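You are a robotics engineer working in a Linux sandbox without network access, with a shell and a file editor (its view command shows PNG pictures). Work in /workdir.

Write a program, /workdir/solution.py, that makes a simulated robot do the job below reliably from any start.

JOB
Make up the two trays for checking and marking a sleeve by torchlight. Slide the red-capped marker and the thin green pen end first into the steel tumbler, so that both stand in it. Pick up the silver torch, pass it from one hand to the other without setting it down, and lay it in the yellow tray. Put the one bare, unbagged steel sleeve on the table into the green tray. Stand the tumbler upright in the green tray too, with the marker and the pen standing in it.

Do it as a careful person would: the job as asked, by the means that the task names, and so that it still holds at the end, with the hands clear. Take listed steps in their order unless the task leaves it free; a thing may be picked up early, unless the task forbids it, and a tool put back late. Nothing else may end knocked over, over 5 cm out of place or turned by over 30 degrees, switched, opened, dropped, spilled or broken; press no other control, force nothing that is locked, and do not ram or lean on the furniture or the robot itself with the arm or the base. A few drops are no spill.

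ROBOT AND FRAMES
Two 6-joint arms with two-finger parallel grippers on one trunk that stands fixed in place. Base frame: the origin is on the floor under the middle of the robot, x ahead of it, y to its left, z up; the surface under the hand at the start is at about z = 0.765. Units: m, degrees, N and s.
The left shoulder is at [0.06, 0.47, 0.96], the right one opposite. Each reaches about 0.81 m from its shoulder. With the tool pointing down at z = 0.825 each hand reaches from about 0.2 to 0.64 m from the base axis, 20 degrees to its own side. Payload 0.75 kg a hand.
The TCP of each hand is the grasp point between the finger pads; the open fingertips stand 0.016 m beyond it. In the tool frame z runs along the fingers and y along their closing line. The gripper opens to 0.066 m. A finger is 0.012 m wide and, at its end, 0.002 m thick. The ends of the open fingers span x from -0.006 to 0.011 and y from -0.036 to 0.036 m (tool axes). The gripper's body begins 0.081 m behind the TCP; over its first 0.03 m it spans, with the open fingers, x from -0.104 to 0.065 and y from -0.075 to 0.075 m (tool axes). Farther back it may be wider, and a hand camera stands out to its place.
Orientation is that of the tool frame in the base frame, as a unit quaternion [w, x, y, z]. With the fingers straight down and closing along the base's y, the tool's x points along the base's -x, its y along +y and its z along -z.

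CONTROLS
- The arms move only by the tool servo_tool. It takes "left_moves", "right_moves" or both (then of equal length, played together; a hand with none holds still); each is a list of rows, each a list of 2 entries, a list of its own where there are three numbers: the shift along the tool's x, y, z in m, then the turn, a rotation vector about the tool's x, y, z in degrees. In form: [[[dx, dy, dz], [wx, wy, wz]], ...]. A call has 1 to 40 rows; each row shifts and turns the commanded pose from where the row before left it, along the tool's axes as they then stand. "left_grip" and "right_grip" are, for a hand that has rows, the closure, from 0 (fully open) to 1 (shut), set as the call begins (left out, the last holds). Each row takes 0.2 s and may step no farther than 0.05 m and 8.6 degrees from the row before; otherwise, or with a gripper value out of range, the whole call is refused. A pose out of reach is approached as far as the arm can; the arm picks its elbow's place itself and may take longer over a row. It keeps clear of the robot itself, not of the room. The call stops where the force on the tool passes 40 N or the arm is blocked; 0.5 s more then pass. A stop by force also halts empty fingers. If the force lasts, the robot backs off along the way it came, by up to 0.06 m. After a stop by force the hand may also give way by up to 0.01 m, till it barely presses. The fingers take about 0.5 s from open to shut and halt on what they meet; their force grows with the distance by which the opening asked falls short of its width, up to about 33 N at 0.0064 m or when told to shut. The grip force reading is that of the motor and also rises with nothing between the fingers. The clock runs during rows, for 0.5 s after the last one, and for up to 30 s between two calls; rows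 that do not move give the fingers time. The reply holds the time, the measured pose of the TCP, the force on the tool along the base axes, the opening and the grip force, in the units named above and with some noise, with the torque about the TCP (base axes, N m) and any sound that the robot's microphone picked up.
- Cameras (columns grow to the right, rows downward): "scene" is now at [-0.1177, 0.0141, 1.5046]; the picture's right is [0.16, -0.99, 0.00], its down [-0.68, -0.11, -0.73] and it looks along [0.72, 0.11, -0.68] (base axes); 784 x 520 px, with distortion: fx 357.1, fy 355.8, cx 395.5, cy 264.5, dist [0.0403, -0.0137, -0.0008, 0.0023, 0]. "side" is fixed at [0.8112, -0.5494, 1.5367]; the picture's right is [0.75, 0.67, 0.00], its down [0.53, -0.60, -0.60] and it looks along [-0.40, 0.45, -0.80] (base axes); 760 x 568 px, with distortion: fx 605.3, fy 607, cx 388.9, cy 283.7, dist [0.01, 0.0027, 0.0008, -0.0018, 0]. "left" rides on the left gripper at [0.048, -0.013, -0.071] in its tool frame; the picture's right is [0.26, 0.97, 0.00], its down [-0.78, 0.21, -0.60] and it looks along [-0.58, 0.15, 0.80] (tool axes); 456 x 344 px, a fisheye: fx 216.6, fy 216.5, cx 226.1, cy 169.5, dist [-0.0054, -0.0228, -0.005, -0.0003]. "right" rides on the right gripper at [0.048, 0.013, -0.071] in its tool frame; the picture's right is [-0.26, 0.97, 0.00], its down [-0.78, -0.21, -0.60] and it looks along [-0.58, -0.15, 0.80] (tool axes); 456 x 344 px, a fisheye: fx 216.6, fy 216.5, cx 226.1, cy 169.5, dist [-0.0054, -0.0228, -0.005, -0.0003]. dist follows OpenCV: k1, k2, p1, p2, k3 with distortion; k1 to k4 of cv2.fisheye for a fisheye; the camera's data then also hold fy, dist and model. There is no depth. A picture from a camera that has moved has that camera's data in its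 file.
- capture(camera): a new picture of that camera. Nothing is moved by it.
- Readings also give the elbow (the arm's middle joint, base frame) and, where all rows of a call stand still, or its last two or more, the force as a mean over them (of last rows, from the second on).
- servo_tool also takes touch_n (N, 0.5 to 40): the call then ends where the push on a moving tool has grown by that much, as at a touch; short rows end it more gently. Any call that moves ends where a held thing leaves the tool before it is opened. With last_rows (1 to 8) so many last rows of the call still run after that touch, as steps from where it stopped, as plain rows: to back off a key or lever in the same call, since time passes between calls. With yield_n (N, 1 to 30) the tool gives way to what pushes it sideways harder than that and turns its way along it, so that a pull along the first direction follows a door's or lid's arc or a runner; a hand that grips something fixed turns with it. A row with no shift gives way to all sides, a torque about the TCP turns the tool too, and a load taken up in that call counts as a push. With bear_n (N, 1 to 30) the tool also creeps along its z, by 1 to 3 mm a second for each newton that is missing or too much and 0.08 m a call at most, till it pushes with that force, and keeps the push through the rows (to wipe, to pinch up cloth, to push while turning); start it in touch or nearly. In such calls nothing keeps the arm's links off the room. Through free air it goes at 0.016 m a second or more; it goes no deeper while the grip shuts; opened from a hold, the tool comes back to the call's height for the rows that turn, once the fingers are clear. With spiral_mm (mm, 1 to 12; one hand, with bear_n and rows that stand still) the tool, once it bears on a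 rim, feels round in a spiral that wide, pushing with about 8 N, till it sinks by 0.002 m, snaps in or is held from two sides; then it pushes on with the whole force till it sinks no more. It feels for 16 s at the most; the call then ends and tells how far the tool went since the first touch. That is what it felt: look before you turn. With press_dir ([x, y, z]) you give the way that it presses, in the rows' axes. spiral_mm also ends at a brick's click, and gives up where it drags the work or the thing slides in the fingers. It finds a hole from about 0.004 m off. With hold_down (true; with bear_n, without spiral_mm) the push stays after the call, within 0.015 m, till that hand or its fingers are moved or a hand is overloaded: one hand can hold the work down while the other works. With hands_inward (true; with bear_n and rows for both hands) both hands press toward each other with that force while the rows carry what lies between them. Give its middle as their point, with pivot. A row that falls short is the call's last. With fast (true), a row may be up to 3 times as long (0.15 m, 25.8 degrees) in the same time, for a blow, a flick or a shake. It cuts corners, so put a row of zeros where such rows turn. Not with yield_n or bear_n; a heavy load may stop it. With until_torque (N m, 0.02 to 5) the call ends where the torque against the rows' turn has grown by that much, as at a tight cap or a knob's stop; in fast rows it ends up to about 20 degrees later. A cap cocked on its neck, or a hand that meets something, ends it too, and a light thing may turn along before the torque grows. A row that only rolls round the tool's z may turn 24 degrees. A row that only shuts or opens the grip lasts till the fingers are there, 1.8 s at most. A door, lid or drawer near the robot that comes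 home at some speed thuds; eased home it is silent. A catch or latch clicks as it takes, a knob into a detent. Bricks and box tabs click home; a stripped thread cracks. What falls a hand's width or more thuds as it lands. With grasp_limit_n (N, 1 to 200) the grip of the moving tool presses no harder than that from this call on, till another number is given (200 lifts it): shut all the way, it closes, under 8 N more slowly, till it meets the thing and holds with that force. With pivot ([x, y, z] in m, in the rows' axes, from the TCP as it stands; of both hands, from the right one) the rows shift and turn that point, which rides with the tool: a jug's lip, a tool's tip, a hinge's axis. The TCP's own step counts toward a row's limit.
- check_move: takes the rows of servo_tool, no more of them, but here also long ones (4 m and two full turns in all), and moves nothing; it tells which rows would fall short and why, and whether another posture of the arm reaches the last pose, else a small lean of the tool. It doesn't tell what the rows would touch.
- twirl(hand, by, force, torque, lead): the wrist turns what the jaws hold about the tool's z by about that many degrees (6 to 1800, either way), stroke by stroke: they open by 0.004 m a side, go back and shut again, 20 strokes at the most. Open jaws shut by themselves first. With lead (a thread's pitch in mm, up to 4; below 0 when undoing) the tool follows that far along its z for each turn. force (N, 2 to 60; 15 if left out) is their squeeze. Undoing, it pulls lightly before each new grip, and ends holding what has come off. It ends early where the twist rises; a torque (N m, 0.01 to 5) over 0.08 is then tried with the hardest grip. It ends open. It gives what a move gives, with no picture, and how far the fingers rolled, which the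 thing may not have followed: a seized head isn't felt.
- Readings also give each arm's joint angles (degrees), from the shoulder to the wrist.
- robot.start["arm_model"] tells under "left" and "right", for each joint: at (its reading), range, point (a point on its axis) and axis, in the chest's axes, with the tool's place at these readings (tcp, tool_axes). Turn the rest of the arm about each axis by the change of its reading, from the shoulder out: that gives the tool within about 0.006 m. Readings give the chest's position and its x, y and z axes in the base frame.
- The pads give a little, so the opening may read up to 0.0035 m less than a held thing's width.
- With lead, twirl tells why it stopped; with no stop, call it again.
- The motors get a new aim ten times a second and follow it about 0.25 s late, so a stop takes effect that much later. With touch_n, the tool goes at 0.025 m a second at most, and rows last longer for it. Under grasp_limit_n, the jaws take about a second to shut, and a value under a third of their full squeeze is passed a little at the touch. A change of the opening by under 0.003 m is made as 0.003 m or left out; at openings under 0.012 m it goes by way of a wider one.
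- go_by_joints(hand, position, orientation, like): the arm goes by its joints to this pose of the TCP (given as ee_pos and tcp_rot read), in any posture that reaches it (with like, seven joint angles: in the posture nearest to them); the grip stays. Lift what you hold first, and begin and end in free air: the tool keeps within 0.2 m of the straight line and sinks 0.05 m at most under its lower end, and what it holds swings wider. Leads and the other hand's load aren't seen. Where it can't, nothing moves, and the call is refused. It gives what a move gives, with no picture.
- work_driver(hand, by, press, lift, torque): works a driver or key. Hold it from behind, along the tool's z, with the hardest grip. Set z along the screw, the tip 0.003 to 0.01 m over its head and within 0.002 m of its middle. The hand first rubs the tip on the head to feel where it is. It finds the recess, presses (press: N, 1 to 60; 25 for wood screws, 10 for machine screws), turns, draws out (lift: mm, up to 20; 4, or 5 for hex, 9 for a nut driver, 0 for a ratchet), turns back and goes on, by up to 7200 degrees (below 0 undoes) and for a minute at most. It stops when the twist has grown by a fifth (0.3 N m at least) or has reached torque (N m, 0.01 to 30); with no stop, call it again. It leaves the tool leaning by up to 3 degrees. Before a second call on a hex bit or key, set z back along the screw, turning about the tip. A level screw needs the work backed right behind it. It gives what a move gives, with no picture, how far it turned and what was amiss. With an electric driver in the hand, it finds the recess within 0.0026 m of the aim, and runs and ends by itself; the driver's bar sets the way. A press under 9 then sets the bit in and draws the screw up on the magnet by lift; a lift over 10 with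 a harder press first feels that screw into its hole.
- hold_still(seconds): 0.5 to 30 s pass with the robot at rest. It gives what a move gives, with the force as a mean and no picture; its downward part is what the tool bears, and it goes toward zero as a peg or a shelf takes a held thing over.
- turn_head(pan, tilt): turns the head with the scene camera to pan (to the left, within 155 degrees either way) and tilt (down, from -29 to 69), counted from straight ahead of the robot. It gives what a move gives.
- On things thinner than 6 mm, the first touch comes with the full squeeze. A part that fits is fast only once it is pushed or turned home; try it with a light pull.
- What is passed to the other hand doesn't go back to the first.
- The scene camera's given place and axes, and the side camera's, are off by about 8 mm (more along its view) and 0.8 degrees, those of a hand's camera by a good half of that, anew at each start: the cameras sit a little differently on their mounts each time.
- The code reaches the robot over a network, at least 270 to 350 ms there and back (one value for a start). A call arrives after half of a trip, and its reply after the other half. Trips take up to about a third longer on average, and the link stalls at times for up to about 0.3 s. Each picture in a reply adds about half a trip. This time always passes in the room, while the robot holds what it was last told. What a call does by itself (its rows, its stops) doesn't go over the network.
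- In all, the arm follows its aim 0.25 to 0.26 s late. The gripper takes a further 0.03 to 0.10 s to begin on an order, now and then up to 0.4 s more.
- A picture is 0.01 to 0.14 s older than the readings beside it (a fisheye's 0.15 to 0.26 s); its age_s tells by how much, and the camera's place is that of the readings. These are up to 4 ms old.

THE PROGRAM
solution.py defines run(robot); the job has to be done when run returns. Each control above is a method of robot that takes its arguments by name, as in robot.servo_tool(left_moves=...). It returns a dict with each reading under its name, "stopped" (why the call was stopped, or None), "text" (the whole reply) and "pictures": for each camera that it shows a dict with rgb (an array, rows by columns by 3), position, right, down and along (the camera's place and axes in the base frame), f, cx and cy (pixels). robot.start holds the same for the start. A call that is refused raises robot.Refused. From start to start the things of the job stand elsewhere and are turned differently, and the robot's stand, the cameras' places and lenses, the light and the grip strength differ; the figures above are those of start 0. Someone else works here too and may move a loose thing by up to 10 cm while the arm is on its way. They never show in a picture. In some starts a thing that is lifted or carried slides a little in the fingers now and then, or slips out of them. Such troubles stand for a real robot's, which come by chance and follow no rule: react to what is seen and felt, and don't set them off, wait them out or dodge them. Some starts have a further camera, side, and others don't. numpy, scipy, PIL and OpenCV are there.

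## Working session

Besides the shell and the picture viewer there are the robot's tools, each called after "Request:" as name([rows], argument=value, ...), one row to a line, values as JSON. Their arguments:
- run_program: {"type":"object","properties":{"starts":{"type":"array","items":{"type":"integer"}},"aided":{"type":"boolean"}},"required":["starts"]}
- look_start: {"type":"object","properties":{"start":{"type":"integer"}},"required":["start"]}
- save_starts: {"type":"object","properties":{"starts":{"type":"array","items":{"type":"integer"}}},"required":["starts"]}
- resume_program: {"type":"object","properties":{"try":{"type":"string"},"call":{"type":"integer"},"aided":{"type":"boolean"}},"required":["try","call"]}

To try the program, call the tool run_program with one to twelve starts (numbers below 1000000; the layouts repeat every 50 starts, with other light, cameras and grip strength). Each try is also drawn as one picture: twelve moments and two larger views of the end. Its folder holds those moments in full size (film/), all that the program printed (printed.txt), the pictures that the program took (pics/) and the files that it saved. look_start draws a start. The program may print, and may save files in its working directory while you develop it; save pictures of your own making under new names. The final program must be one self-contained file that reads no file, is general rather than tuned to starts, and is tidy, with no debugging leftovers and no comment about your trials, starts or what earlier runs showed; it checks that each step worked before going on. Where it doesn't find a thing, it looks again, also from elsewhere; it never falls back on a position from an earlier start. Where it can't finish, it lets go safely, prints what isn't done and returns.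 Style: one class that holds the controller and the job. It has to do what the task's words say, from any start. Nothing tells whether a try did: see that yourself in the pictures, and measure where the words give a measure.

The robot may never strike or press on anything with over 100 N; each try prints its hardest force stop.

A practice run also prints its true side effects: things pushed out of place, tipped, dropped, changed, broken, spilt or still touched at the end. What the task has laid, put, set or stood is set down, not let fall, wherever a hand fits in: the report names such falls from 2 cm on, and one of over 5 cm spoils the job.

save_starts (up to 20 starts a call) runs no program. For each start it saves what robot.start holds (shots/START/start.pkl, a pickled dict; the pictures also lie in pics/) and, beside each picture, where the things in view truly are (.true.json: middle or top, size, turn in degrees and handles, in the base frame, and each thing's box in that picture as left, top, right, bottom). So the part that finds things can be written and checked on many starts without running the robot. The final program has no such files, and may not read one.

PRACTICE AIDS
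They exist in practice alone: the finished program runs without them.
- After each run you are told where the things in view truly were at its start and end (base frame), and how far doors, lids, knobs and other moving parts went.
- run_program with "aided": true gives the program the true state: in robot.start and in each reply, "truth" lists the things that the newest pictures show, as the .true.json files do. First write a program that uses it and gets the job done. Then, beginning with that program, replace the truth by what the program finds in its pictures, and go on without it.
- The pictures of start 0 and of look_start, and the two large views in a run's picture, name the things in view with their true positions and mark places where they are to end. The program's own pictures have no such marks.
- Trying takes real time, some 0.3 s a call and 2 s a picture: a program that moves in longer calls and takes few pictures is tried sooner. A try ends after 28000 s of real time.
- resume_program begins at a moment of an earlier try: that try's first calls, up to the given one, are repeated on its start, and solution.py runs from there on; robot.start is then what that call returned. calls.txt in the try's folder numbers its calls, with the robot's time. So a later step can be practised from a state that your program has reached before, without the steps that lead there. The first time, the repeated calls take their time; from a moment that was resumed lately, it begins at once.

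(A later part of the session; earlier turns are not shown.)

View /workdir/v/a.png

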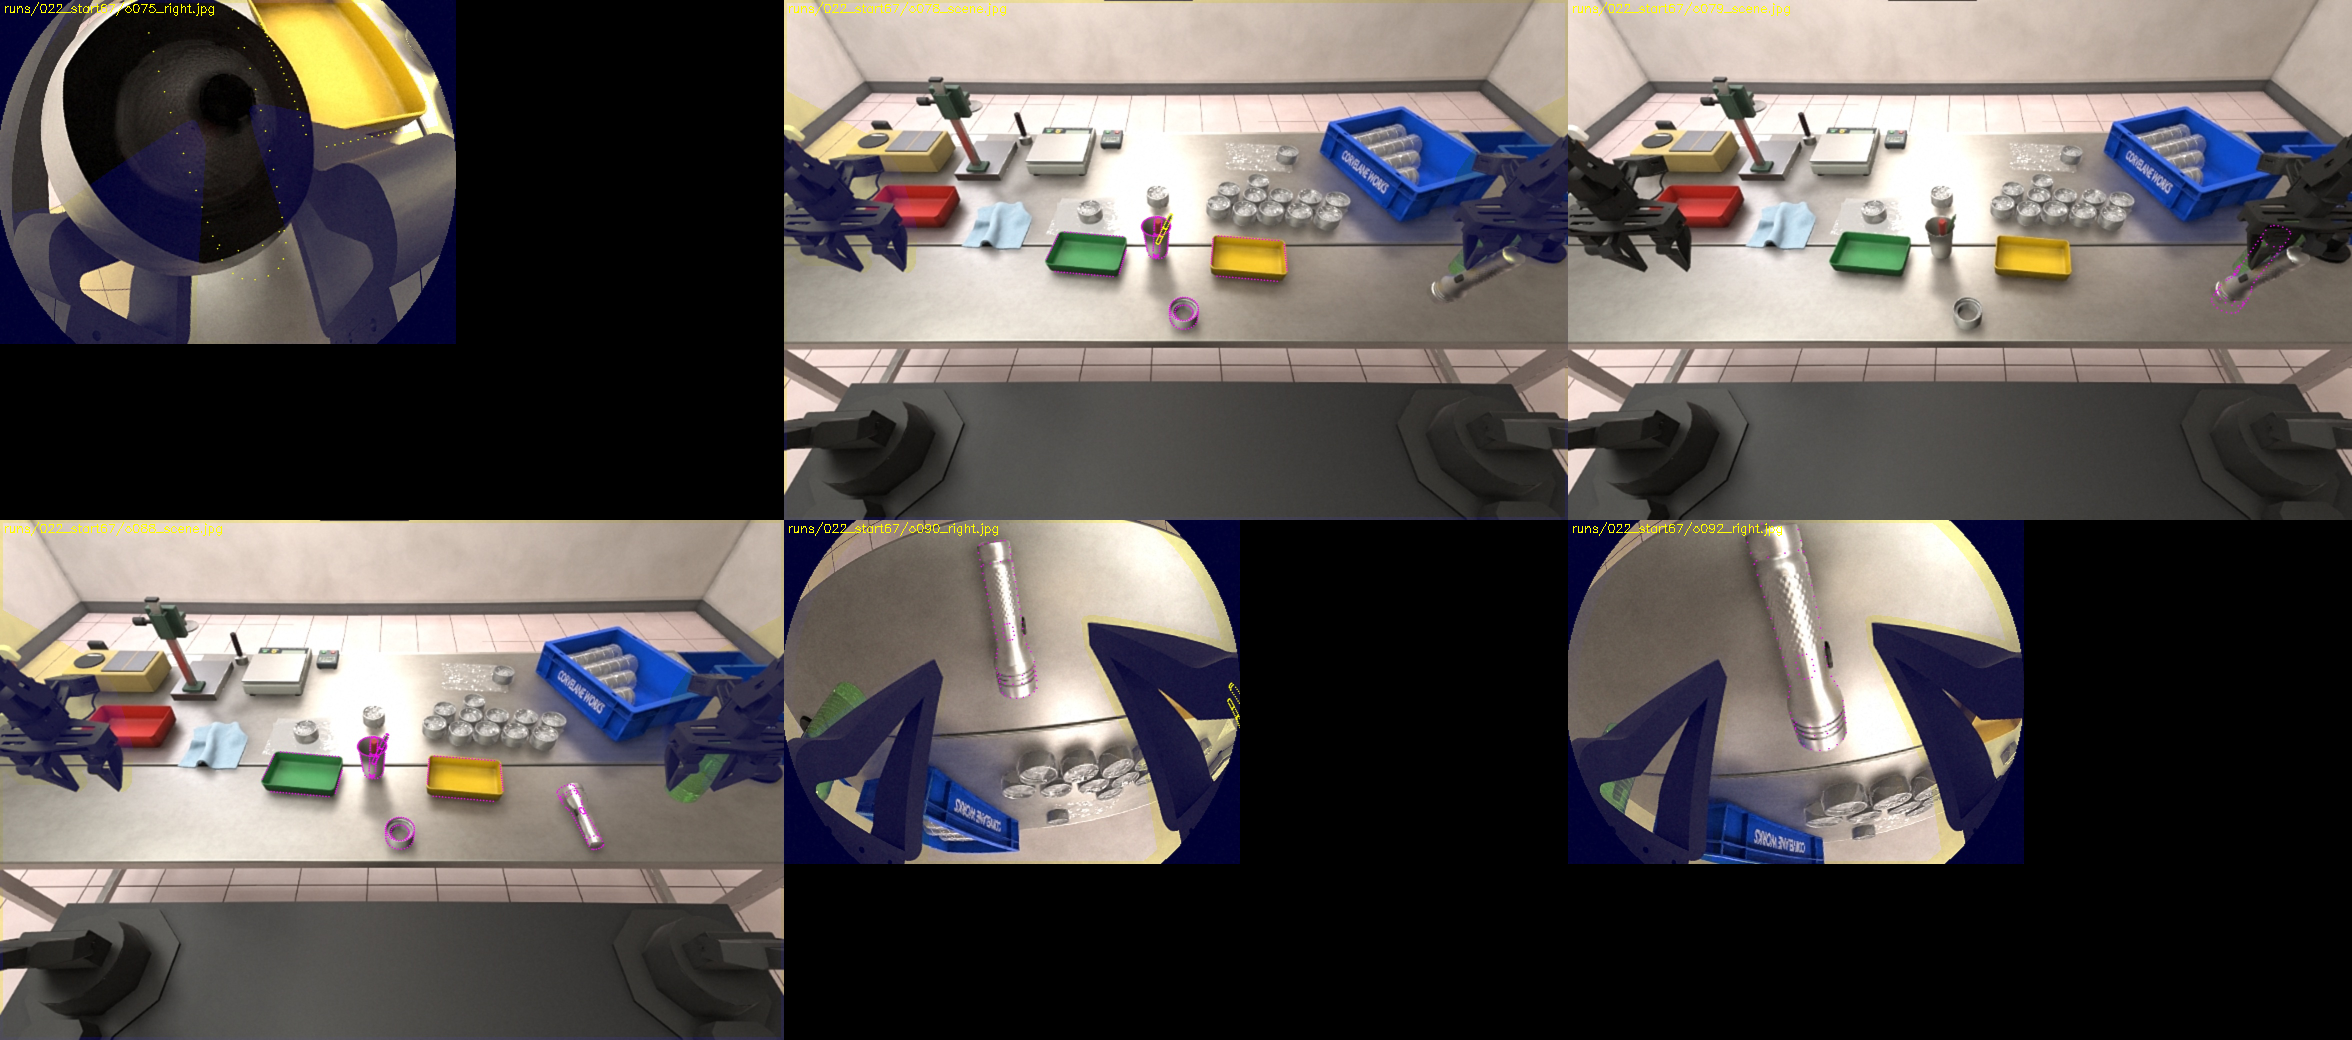

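```bash
cd /workdir; ls; wc -l src/*.py; cat src/a_base.py src/b_shapes.py
```

```text
build.sh
e1.txt
e2.txt
ed.py
eh.py
et.py
et2.py
et3.py
et4.py
et5.py
ev0.py
ev1.py
ev2.py
exp1.py
exp2.py
exp_tail.py
fit0.py
geo.py
hl.py
hm.py
hm2.py
lg.sh
m1.txt
m2.txt
mock.py
mont.py
mt.py
mv.py
orc.py
p1.py
p2.py
p3.py
p4.py
p5.py
p6.py
pi.py
pics
rp.py
runs
sag.py
sc.py
sh.sh
shots
sm.py
sol.py
solution.py
src
src_old1
src_old2
src_old3
src_old4
st.py
st2.py
st3.py
stand.pkl
start0
t.py
t1.py
t2.py
t3.py
tab.py
tab2.py
tg.py
tw.py
v
x1.py
x2.py
x3.py
   94 src/a_base.py
  204 src/b_shapes.py
  224 src/c_vision.py
  210 src/d_arms.py
  989 src/e_job.py
   82 src/z_dev.py
 1803 total
"""Make up the two trays: pens into the tumbler, torch into the yellow tray,
sleeve and tumbler into the green tray.

The head camera finds the things, the hand cameras measure them from close by,
and one Kalman filter keeps their places together with the errors of the head
and of both hands. Every grasp is chosen from many by reach and clearance.
"""
import contextlib
import itertools
from types import SimpleNamespace as Record

import cv2
import numpy as np
from scipy.linalg import block_diag
from scipy.spatial import cKDTree
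from scipy.spatial.transform import Rotation

TABLE = 0.765
UP = np.array([0.0, 0.0, 1.0])
DEG = np.pi / 180
HANDS = ("left", "right")


# ---------------------------------------------------------------- geometry

def unit(v):
    return v / (np.linalg.norm(v, axis=-1, keepdims=True) + 1e-12)


def vec(x, y, z):
    """Vectors from three parts that are broadcast against each other."""
    return np.stack(np.broadcast_arrays(x, y, z), -1).astype(float)


def turn(rotvec):
    """Rotation matrices of rotation vectors."""
    rotvec = np.asarray(rotvec, float)
    return Rotation.from_rotvec(rotvec.reshape(-1, 3)).as_matrix().reshape(rotvec.shape + (3,))


def turn_of(axes):
    """Rotation vectors of rotation matrices."""
    return Rotation.from_matrix(axes).as_rotvec()


def about_x(angle):
    return turn(vec(angle, 0, 0))


def about_y(angle):
    return turn(vec(0, angle, 0))


def about_z(angle):
    return turn(vec(0, 0, angle))


def pose(point, axes):
    """Homogeneous 4 x 4 poses."""
    point, axes = np.asarray(point, float), np.asarray(axes, float)
    out = np.zeros(np.broadcast_shapes(point.shape[:-1], axes.shape[:-2]) + (4, 4))
    out[..., :3, :3], out[..., :3, 3], out[..., 3, 3] = axes, point, 1
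    return out


def inverse(poses):
    back = np.swapaxes(poses[..., :3, :3], -1, -2)
    return pose(-(back @ poses[..., :3, 3:])[..., 0], back)


def carry(poses, points):
    """Points (n, 3), given in the frame of each pose, in the outer frame."""
    return points @ np.swapaxes(poses[..., :3, :3], -1, -2) + poses[..., None, :3, 3]


def shifted(poses, by):
    return pose(poses[..., :3, 3] + by, poses[..., :3, :3])


def twisted(at, twists):
    """Poses after twists: each a shift and a turn about the pose's origin, in the base axes."""
    return pose(at[..., :3, 3] + twists[..., :3], turn(twists[..., 3:]) @ at[..., :3, :3])


def alike(a, b, apart, angle):
    """Whether two poses differ by less than that distance and that angle."""
    return np.linalg.norm((a - b)[:3, 3]) < apart and np.linalg.norm(turn_of(a[:3, :3].T @ b[:3, :3])) < angle


def grid(*ranges):
    """All combinations of the values, one array for each range."""
    return [part.ravel() for part in np.meshgrid(*ranges, indexing="ij")]


# ------------------------------------------------------------------ shapes
# Round things have their axis along their own z. Lying ones have their origin
# in the middle, standing ones under their foot. Tints name colour channels.

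STEEL, GREEN, YELLOW, RED, DARK, BRIGHT, BUSY = range(7)
TRAYS, PENS, RODS = ("green tray", "yellow tray"), ("marker", "pen"), ("marker", "pen", "torch")
TRAY_RIM, TRAY_FOOT, TRAY_HEIGHT, TRAY_FLOOR = (0.095, 0.060), (0.091, 0.056), 0.035, 0.004
TUMBLER_HEIGHT, TUMBLER_FLOOR = 0.097, 0.004
TUMBLER_WALLS = [(0, 0.025, 0.027), (0.080, 0.0315, 0.033), (TUMBLER_HEIGHT, 0.034, 0.037)]
SOLID = -1.0


def edges(points, along, face_a, face_b, outward, crease, tint):
    """Edge marks between two faces. A crease shows when either face does, any
    other edge only where it is the outline. The tint lies on the inner side."""
    parts = np.broadcast_arrays(points, along, face_a, face_b, outward)
    return np.hstack([*parts, np.tile([crease, tint], (len(points), 1))])


def circle(count):
    angle = (np.arange(count) + 0.5) * 2 * np.pi / count
    return vec(np.cos(angle), np.sin(angle), 0)


def ring(z, radius, count, kind, facing=1, tint=STEEL, slope=0.0):
    """A circle: an 'end' or 'rim' of the body, a 'band' on it, or a 'bore' in it."""
    radial = circle(count)
    points, along, wall, face = radius * radial + z * UP, np.cross(UP, radial), radial - slope * UP, facing * UP
    if kind == "band":
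        return edges(points, along, wall, wall, face, 1, tint)
    if kind == "bore":
        return edges(points, along, -wall, -wall, radial, 1, tint)
    return edges(points, along, wall, face, radial + face, kind == "rim", tint)


def line(start, end, count, face, outward, tint):
    points = np.linspace(start, end, count + 2)[1:-1]
    return edges(points, unit(np.subtract(end, start)), face, face, outward, 1, tint)


def flank(start, end, count, tint=STEEL):
    """Outline marks on both sides of a round body, between two (z, radius)."""
    slope = (end[1] - start[1]) / (end[0] - start[0])
    return [(z, radius, slope, side, tint)
            for z, radius in np.linspace(start, end, count + 2)[1:-1] for side in (-1, 1)]


def spots(points, tint, weight):
    """Points that show a tint (weight above zero) or do not (below), sharing the weight."""
    return [(*point, tint, weight / len(points)) for point in points]


def axial(start, end, count, x=0.0, ys=(0.0,)):
    """Points in rows along a thing's axis."""
    return vec(*grid([x], ys, np.linspace(start, end, count)))


def shape(fixed, flanks=(), tinted=(), telling=(), walls=((0, 0, 0), (0, 0, 0)), lie=None, period=360,
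          cue=None, sure=(0.6, 0.6)):
    """telling: spots that only serve to tell the thing from others. walls: rows of z, inner and outer
    radius. lie: height of the origin and pitch of the axis, for a thing that lies. period: the turn
    after which it looks the same. cue: a tint that shows within so far of its origin.
    sure: the agreements from which on it counts as seen, at its known place and in a search."""
    walls = np.array(walls, float)
    heights = np.linspace(walls[0, 0], walls[-1, 0], 2 + int(np.ptp(walls[:, 0]) / 0.012))
    around = circle(8 if walls[0, 1] == SOLID else 16)
    skin = np.vstack([np.interp(z, walls[:, 0], walls[:, 2]) * around + z * UP for z in heights])
    rest = np.eye(4) if lie is None else pose(lie[0] * UP, about_y(np.pi / 2 - lie[1]))
    marked = dict(fixed=np.vstack(fixed), flanks=np.reshape(flanks, (-1, 5)), rest=rest, period=period, cue=cue)
    sought = Record(**marked, spots=np.reshape([*tinted, *telling], (-1, 5)), sure=sure[1])
    return Record(**marked, spots=np.reshape(tinted, (-1, 5)), sure=sure[0], sought=sought, walls=walls, skin=skin)


def tray_shape(tint):
    fixed, tinted = [], []
    for axis, sign in itertools.product((0, 1), (-1, 1)):
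        out, run = sign * np.eye(3)[axis], np.eye(3)[1 - axis]
        wall = out - UP * (TRAY_RIM[axis] - TRAY_FOOT[axis]) / TRAY_HEIGHT
        for half, z, face in ((TRAY_RIM, TRAY_HEIGHT, UP), (TRAY_FOOT, 0.0, -UP)):
            steps = np.linspace(-1, 1, (12, 20)[axis])[:, None] * (half[1 - axis] - 0.014)
            fixed.append(edges(half[axis] * out + steps * run + z * UP, run, wall, face, out + face, 0, tint))
        for gap, weight in ((-0.012, 0.08), (0.012, -0.08)):
            middle, reach = (TRAY_RIM[axis] + gap) * out + TRAY_HEIGHT * UP, (TRAY_RIM[1 - axis] - 0.015) * run
            tinted += spots(np.linspace(middle - reach, middle + reach, 5 + 2 * axis), tint, weight)
    walls = [(z, half[1] - 0.003, half[1]) for z, half in ((0, TRAY_FOOT), (TRAY_HEIGHT, TRAY_RIM))]
    form = shape(fixed, tinted=tinted, walls=walls, period=180, cue=(tint, 0.03), sure=(0.45, 0.5))
    form.skin = form.fixed[:, :3]
    return form


def switch_edges():
    corners = vec(-0.0162, [-0.005, 0.005, 0.005, -0.005], [-0.003, -0.003, 0.014, 0.014])
    return [line(a, b, 3, (-1, 0, 0), (a + b) / 2 - corners.mean(0), DARK)
            for a, b in zip(corners, np.roll(corners, 1, 0))]


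def finger_edges(side):
    """The outline of an open finger as its hand's camera sees it, in the tool's frame."""
    corners = np.array([(-0.0208, 0.0383, -0.040), (-0.0013, 0.033, 0.0145), (0.0081, 0.033, 0.0145),
                        (0.0081, 0.0356, 0.0145), (0.0141, 0.047, -0.014)]) * (1, side, 1)
    return [line(corners[0], corners[1], 18, (1, -side, 0), (0, -side, 0), DARK),
            line(corners[1], corners[2], 4, (1, -side, -1), UP, DARK),
            line(corners[3], corners[4], 10, (1, 0, 0), (1, 0, 1), DARK)]


OPEN_FINGERS = shape(finger_edges(-1) + finger_edges(1))
SHAPES = {
    "green tray": tray_shape(GREEN),
    "yellow tray": tray_shape(YELLOW),
    "marker": shape(
        [ring(-0.0675, 0.007, 12, "end", -1, RED), ring(-0.0595, 0.008, 12, "band", 1, RED),
         ring(0.0205, 0.009, 12, "band", -1, RED), ring(0.0672, 0.006, 12, "end", 1, RED)],
        flank((-0.058, 0.0085), (0.019, 0.0085), 9) + flank((0.02, 0.009), (0.066, 0.009), 7, RED),
        spots(axial(0.027, 0.061, 8), RED, 0.35) + spots(axial(-0.0645, -0.0625, 2), RED, 0.1)
        + spots(axial(-0.045, 0.008, 4), RED, -0.2),
        walls=[(-0.0675, SOLID, 0.0085), (0.0675, SOLID, 0.009)], lie=(0.009, 0.0), cue=(RED, 0.04),
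        sure=(0.4, 0.42)),
    "tumbler": shape(
        [ring(TUMBLER_HEIGHT, 0.037, 44, "rim"), ring(0.002, 0.026, 20, "end", -1, slope=0.11)],
        flank((0.004, 0.027), (0.080, 0.033), 9),
        spots(0.026 * circle(10) + TUMBLER_HEIGHT * UP, STEEL, -0.15),
        spots(0.02 * circle(6) + 0.04 * UP, BUSY, -0.3),
        walls=TUMBLER_WALLS, period=0, cue=(BUSY, 0.045), sure=(0.35, 0.4)),
    "torch": shape(
        [ring(-0.083, 0.013, 14, "end", -1), ring(-0.063, 0.0145, 10, "band"), ring(0.054, 0.0215, 10, "band"),
         ring(0.063, 0.022, 14, "band"), ring(0.082, 0.022, 18, "rim")] + switch_edges(),
        flank((-0.083, 0.0148), (0.024, 0.0142), 14) + flank((0.024, 0.0142), (0.044, 0.0215), 3)
        + flank((0.044, 0.0215), (0.082, 0.022), 5),
        spots(axial(0.002, 0.009, 3, -0.0162), DARK, 0.08),
        spots(axial(-0.07, 0.07, 5), STEEL, -0.3)
        + spots(axial(-0.07, -0.015, 5, -0.009), BRIGHT, 0.06) + spots(axial(0.03, 0.072, 4, -0.013), BRIGHT, 0.06)
        + spots(axial(-0.1, 0.1, 5, ys=(-0.036, 0.036)), BUSY, -0.1)
        + spots(axial(-0.102, 0.107, 2, ys=(-0.016, 0, 0.016)), BUSY, -0.15),
        walls=[(-0.0835, SOLID, 0.0148), (0.024, SOLID, 0.0142), (0.044, SOLID, 0.0215), (0.0835, SOLID, 0.022)],
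        lie=(0.0187, 3 * DEG), cue=(BUSY, 0.012), sure=(0.25, 0.2)),
    "sleeve": shape(
        [ring(0.035, 0.033, 36, "rim"), ring(0.0, 0.033, 28, "end", -1), ring(0.020, 0.021, 24, "bore", slope=0.6)],
        flank((0.0, 0.033), (0.035, 0.033), 3),
        telling=spots(0.027 * circle(6) + 0.03 * UP, STEEL, -0.3) + spots(0.008 * circle(6) + 0.022 * UP, BUSY, -0.3)
        + spots(0.008 * circle(6) + 0.022 * UP, BRIGHT, -0.3) + spots(0.052 * circle(12) + 0.017 * UP, BUSY, -0.2),
        walls=[(0, 0.021, 0.033), (0.020, 0.021, 0.033), (0.035, 0.028, 0.033)], period=0, cue=(BUSY, 0.03),
        sure=(0.35, 0.25)),
    "pen": shape(
        [ring(-0.061, 0.0035, 8, "end", -1, GREEN), ring(0.020, 0.005, 10, "band", 1, GREEN),
         ring(0.053, 0.0045, 10, "band", 1, DARK), ring(-0.0125, 0.005, 8, "band", 1, GREEN),
         ring(-0.0105, 0.005, 8, "band", -1, GREEN)],
        flank((-0.06, 0.005), (0.02, 0.005), 11, GREEN) + flank((0.02, 0.005), (0.053, 0.005), 5, DARK),
        spots(axial(-0.057, 0.016, 10), GREEN, 0.25) + spots(axial(0.026, 0.048, 4), DARK, 0.1)
        + spots(axial(-0.05, 0.05, 3, ys=(-0.014, 0.014)), GREEN, -0.3) + spots(axial(0.028, 0.07, 4), GREEN, -0.15),
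        walls=[(-0.071, SOLID, 0.003), (-0.06, SOLID, 0.0055), (0.053, SOLID, 0.005), (0.071, SOLID, 0.001)],
        lie=(0.005, 0.0), cue=(GREEN, 0.015), sure=(0.3, 0.33)),
}
TIPPED_TUMBLER = shape(
    [ring(TUMBLER_HEIGHT, 0.037, 32, "rim"), ring(0.001, 0.026, 24, "rim", -1, slope=0.11)],
    flank((0.004, 0.027), (0.080, 0.033), 18), telling=spots(axial(0.01, 0.06, 3), STEEL, -0.3),
    walls=TUMBLER_WALLS, lie=(0.0268, 5.9 * DEG), cue=(BUSY, 0.04), sure=(0.45, 0.57))
# Stretches of the pens, about 6 mm each: place on the axis, tint and weight (below zero if the tint has ended).
STRIPES = {
    "marker": np.vstack([vec(np.linspace(0.024, 0.065, 8), RED, 1), vec((-0.065, -0.061), RED, 1.5),
                         vec(np.linspace(-0.055, 0.016, 12), BRIGHT, 0.6),
                         vec((-0.08, -0.05, -0.04, 0.0, 0.01, 0.08, 0.09), RED, -0.7)]),
    "pen": np.vstack([vec(np.linspace(-0.058, 0.017, 14), GREEN, 1), vec(np.linspace(0.023, 0.050, 6), DARK, 0.8),
                      vec((-0.084, -0.076, -0.069, 0.03, 0.038, 0.076), GREEN, -0.7), vec((0.076, 0.084), DARK, -0.4)]),
}
# The votes from which on a pen counts as seen in the tumbler.
STANDS = {"marker": 1.6, "pen": 3.3}


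def outline(form, eye):
    """A shape's edge marks as seen from eye (m, 3), all in the shape's frame:
    points, unit steps outward across the edge, visibility and tints."""
    fixed, eye = form.fixed, eye[:, None]
    points = np.broadcast_to(fixed[:, :3], (len(eye), len(fixed), 3))
    rays = unit(points - eye)
    face_a, face_b = ((rays * fixed[:, k:k + 3]).sum(-1) < 0 for k in (6, 9))
    shown = np.where(fixed[:, 15] > 0, face_a | face_b, face_a ^ face_b)
    across = np.cross(rays, fixed[:, 3:6])
    shown &= (across ** 2).sum(-1) > 0.1
    across *= np.sign((across * fixed[:, 12:15]).sum(-1, keepdims=True))

    z, radius, slope, side, tint = form.flanks.T
    cosine = (radius + slope * (eye[..., 2] - z)) / (np.hypot(eye[..., 0], eye[..., 1]) + 1e-9)
    angle = np.arctan2(eye[..., 1], eye[..., 0]) + side * np.arccos(np.clip(cosine, -1, 1))
    cos, sin = np.cos(angle), np.sin(angle)
    return (np.concatenate([points, vec(radius * cos, radius * sin, z)], 1),
            unit(np.concatenate([across, vec(cos, sin, -slope)], 1)),
            np.concatenate([shown, abs(cosine) < 0.8], 1), np.r_[fixed[:, 16], tint].astype(int))


def resting(form, x, y, yaw, level=TABLE):
    """Poses of a shape that rests on a surface at that level."""
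    return pose(vec(x, y, level), about_z(yaw)) @ form.rest


def distance(name, at, points):
    """How far the points are from the walls of a thing at that pose; below zero inside them."""
    x, y, z = np.moveaxis((points - at[:3, 3]) @ at[:3, :3], -1, 0)
    radial = np.maximum(abs(x) - TRAY_RIM[0] + TRAY_RIM[1], abs(y)) if name in TRAYS else np.hypot(x, y)
    heights, inner, outer = SHAPES[name].walls.T
    aside = np.maximum(radial - np.interp(z, heights, outer), np.interp(z, heights, inner) - radial)
    beyond = np.maximum(heights[0] - z, z - heights[-1])
    return np.hypot(np.maximum(aside, 0), np.maximum(beyond, 0)) + np.minimum(np.maximum(aside, beyond), 0)
```

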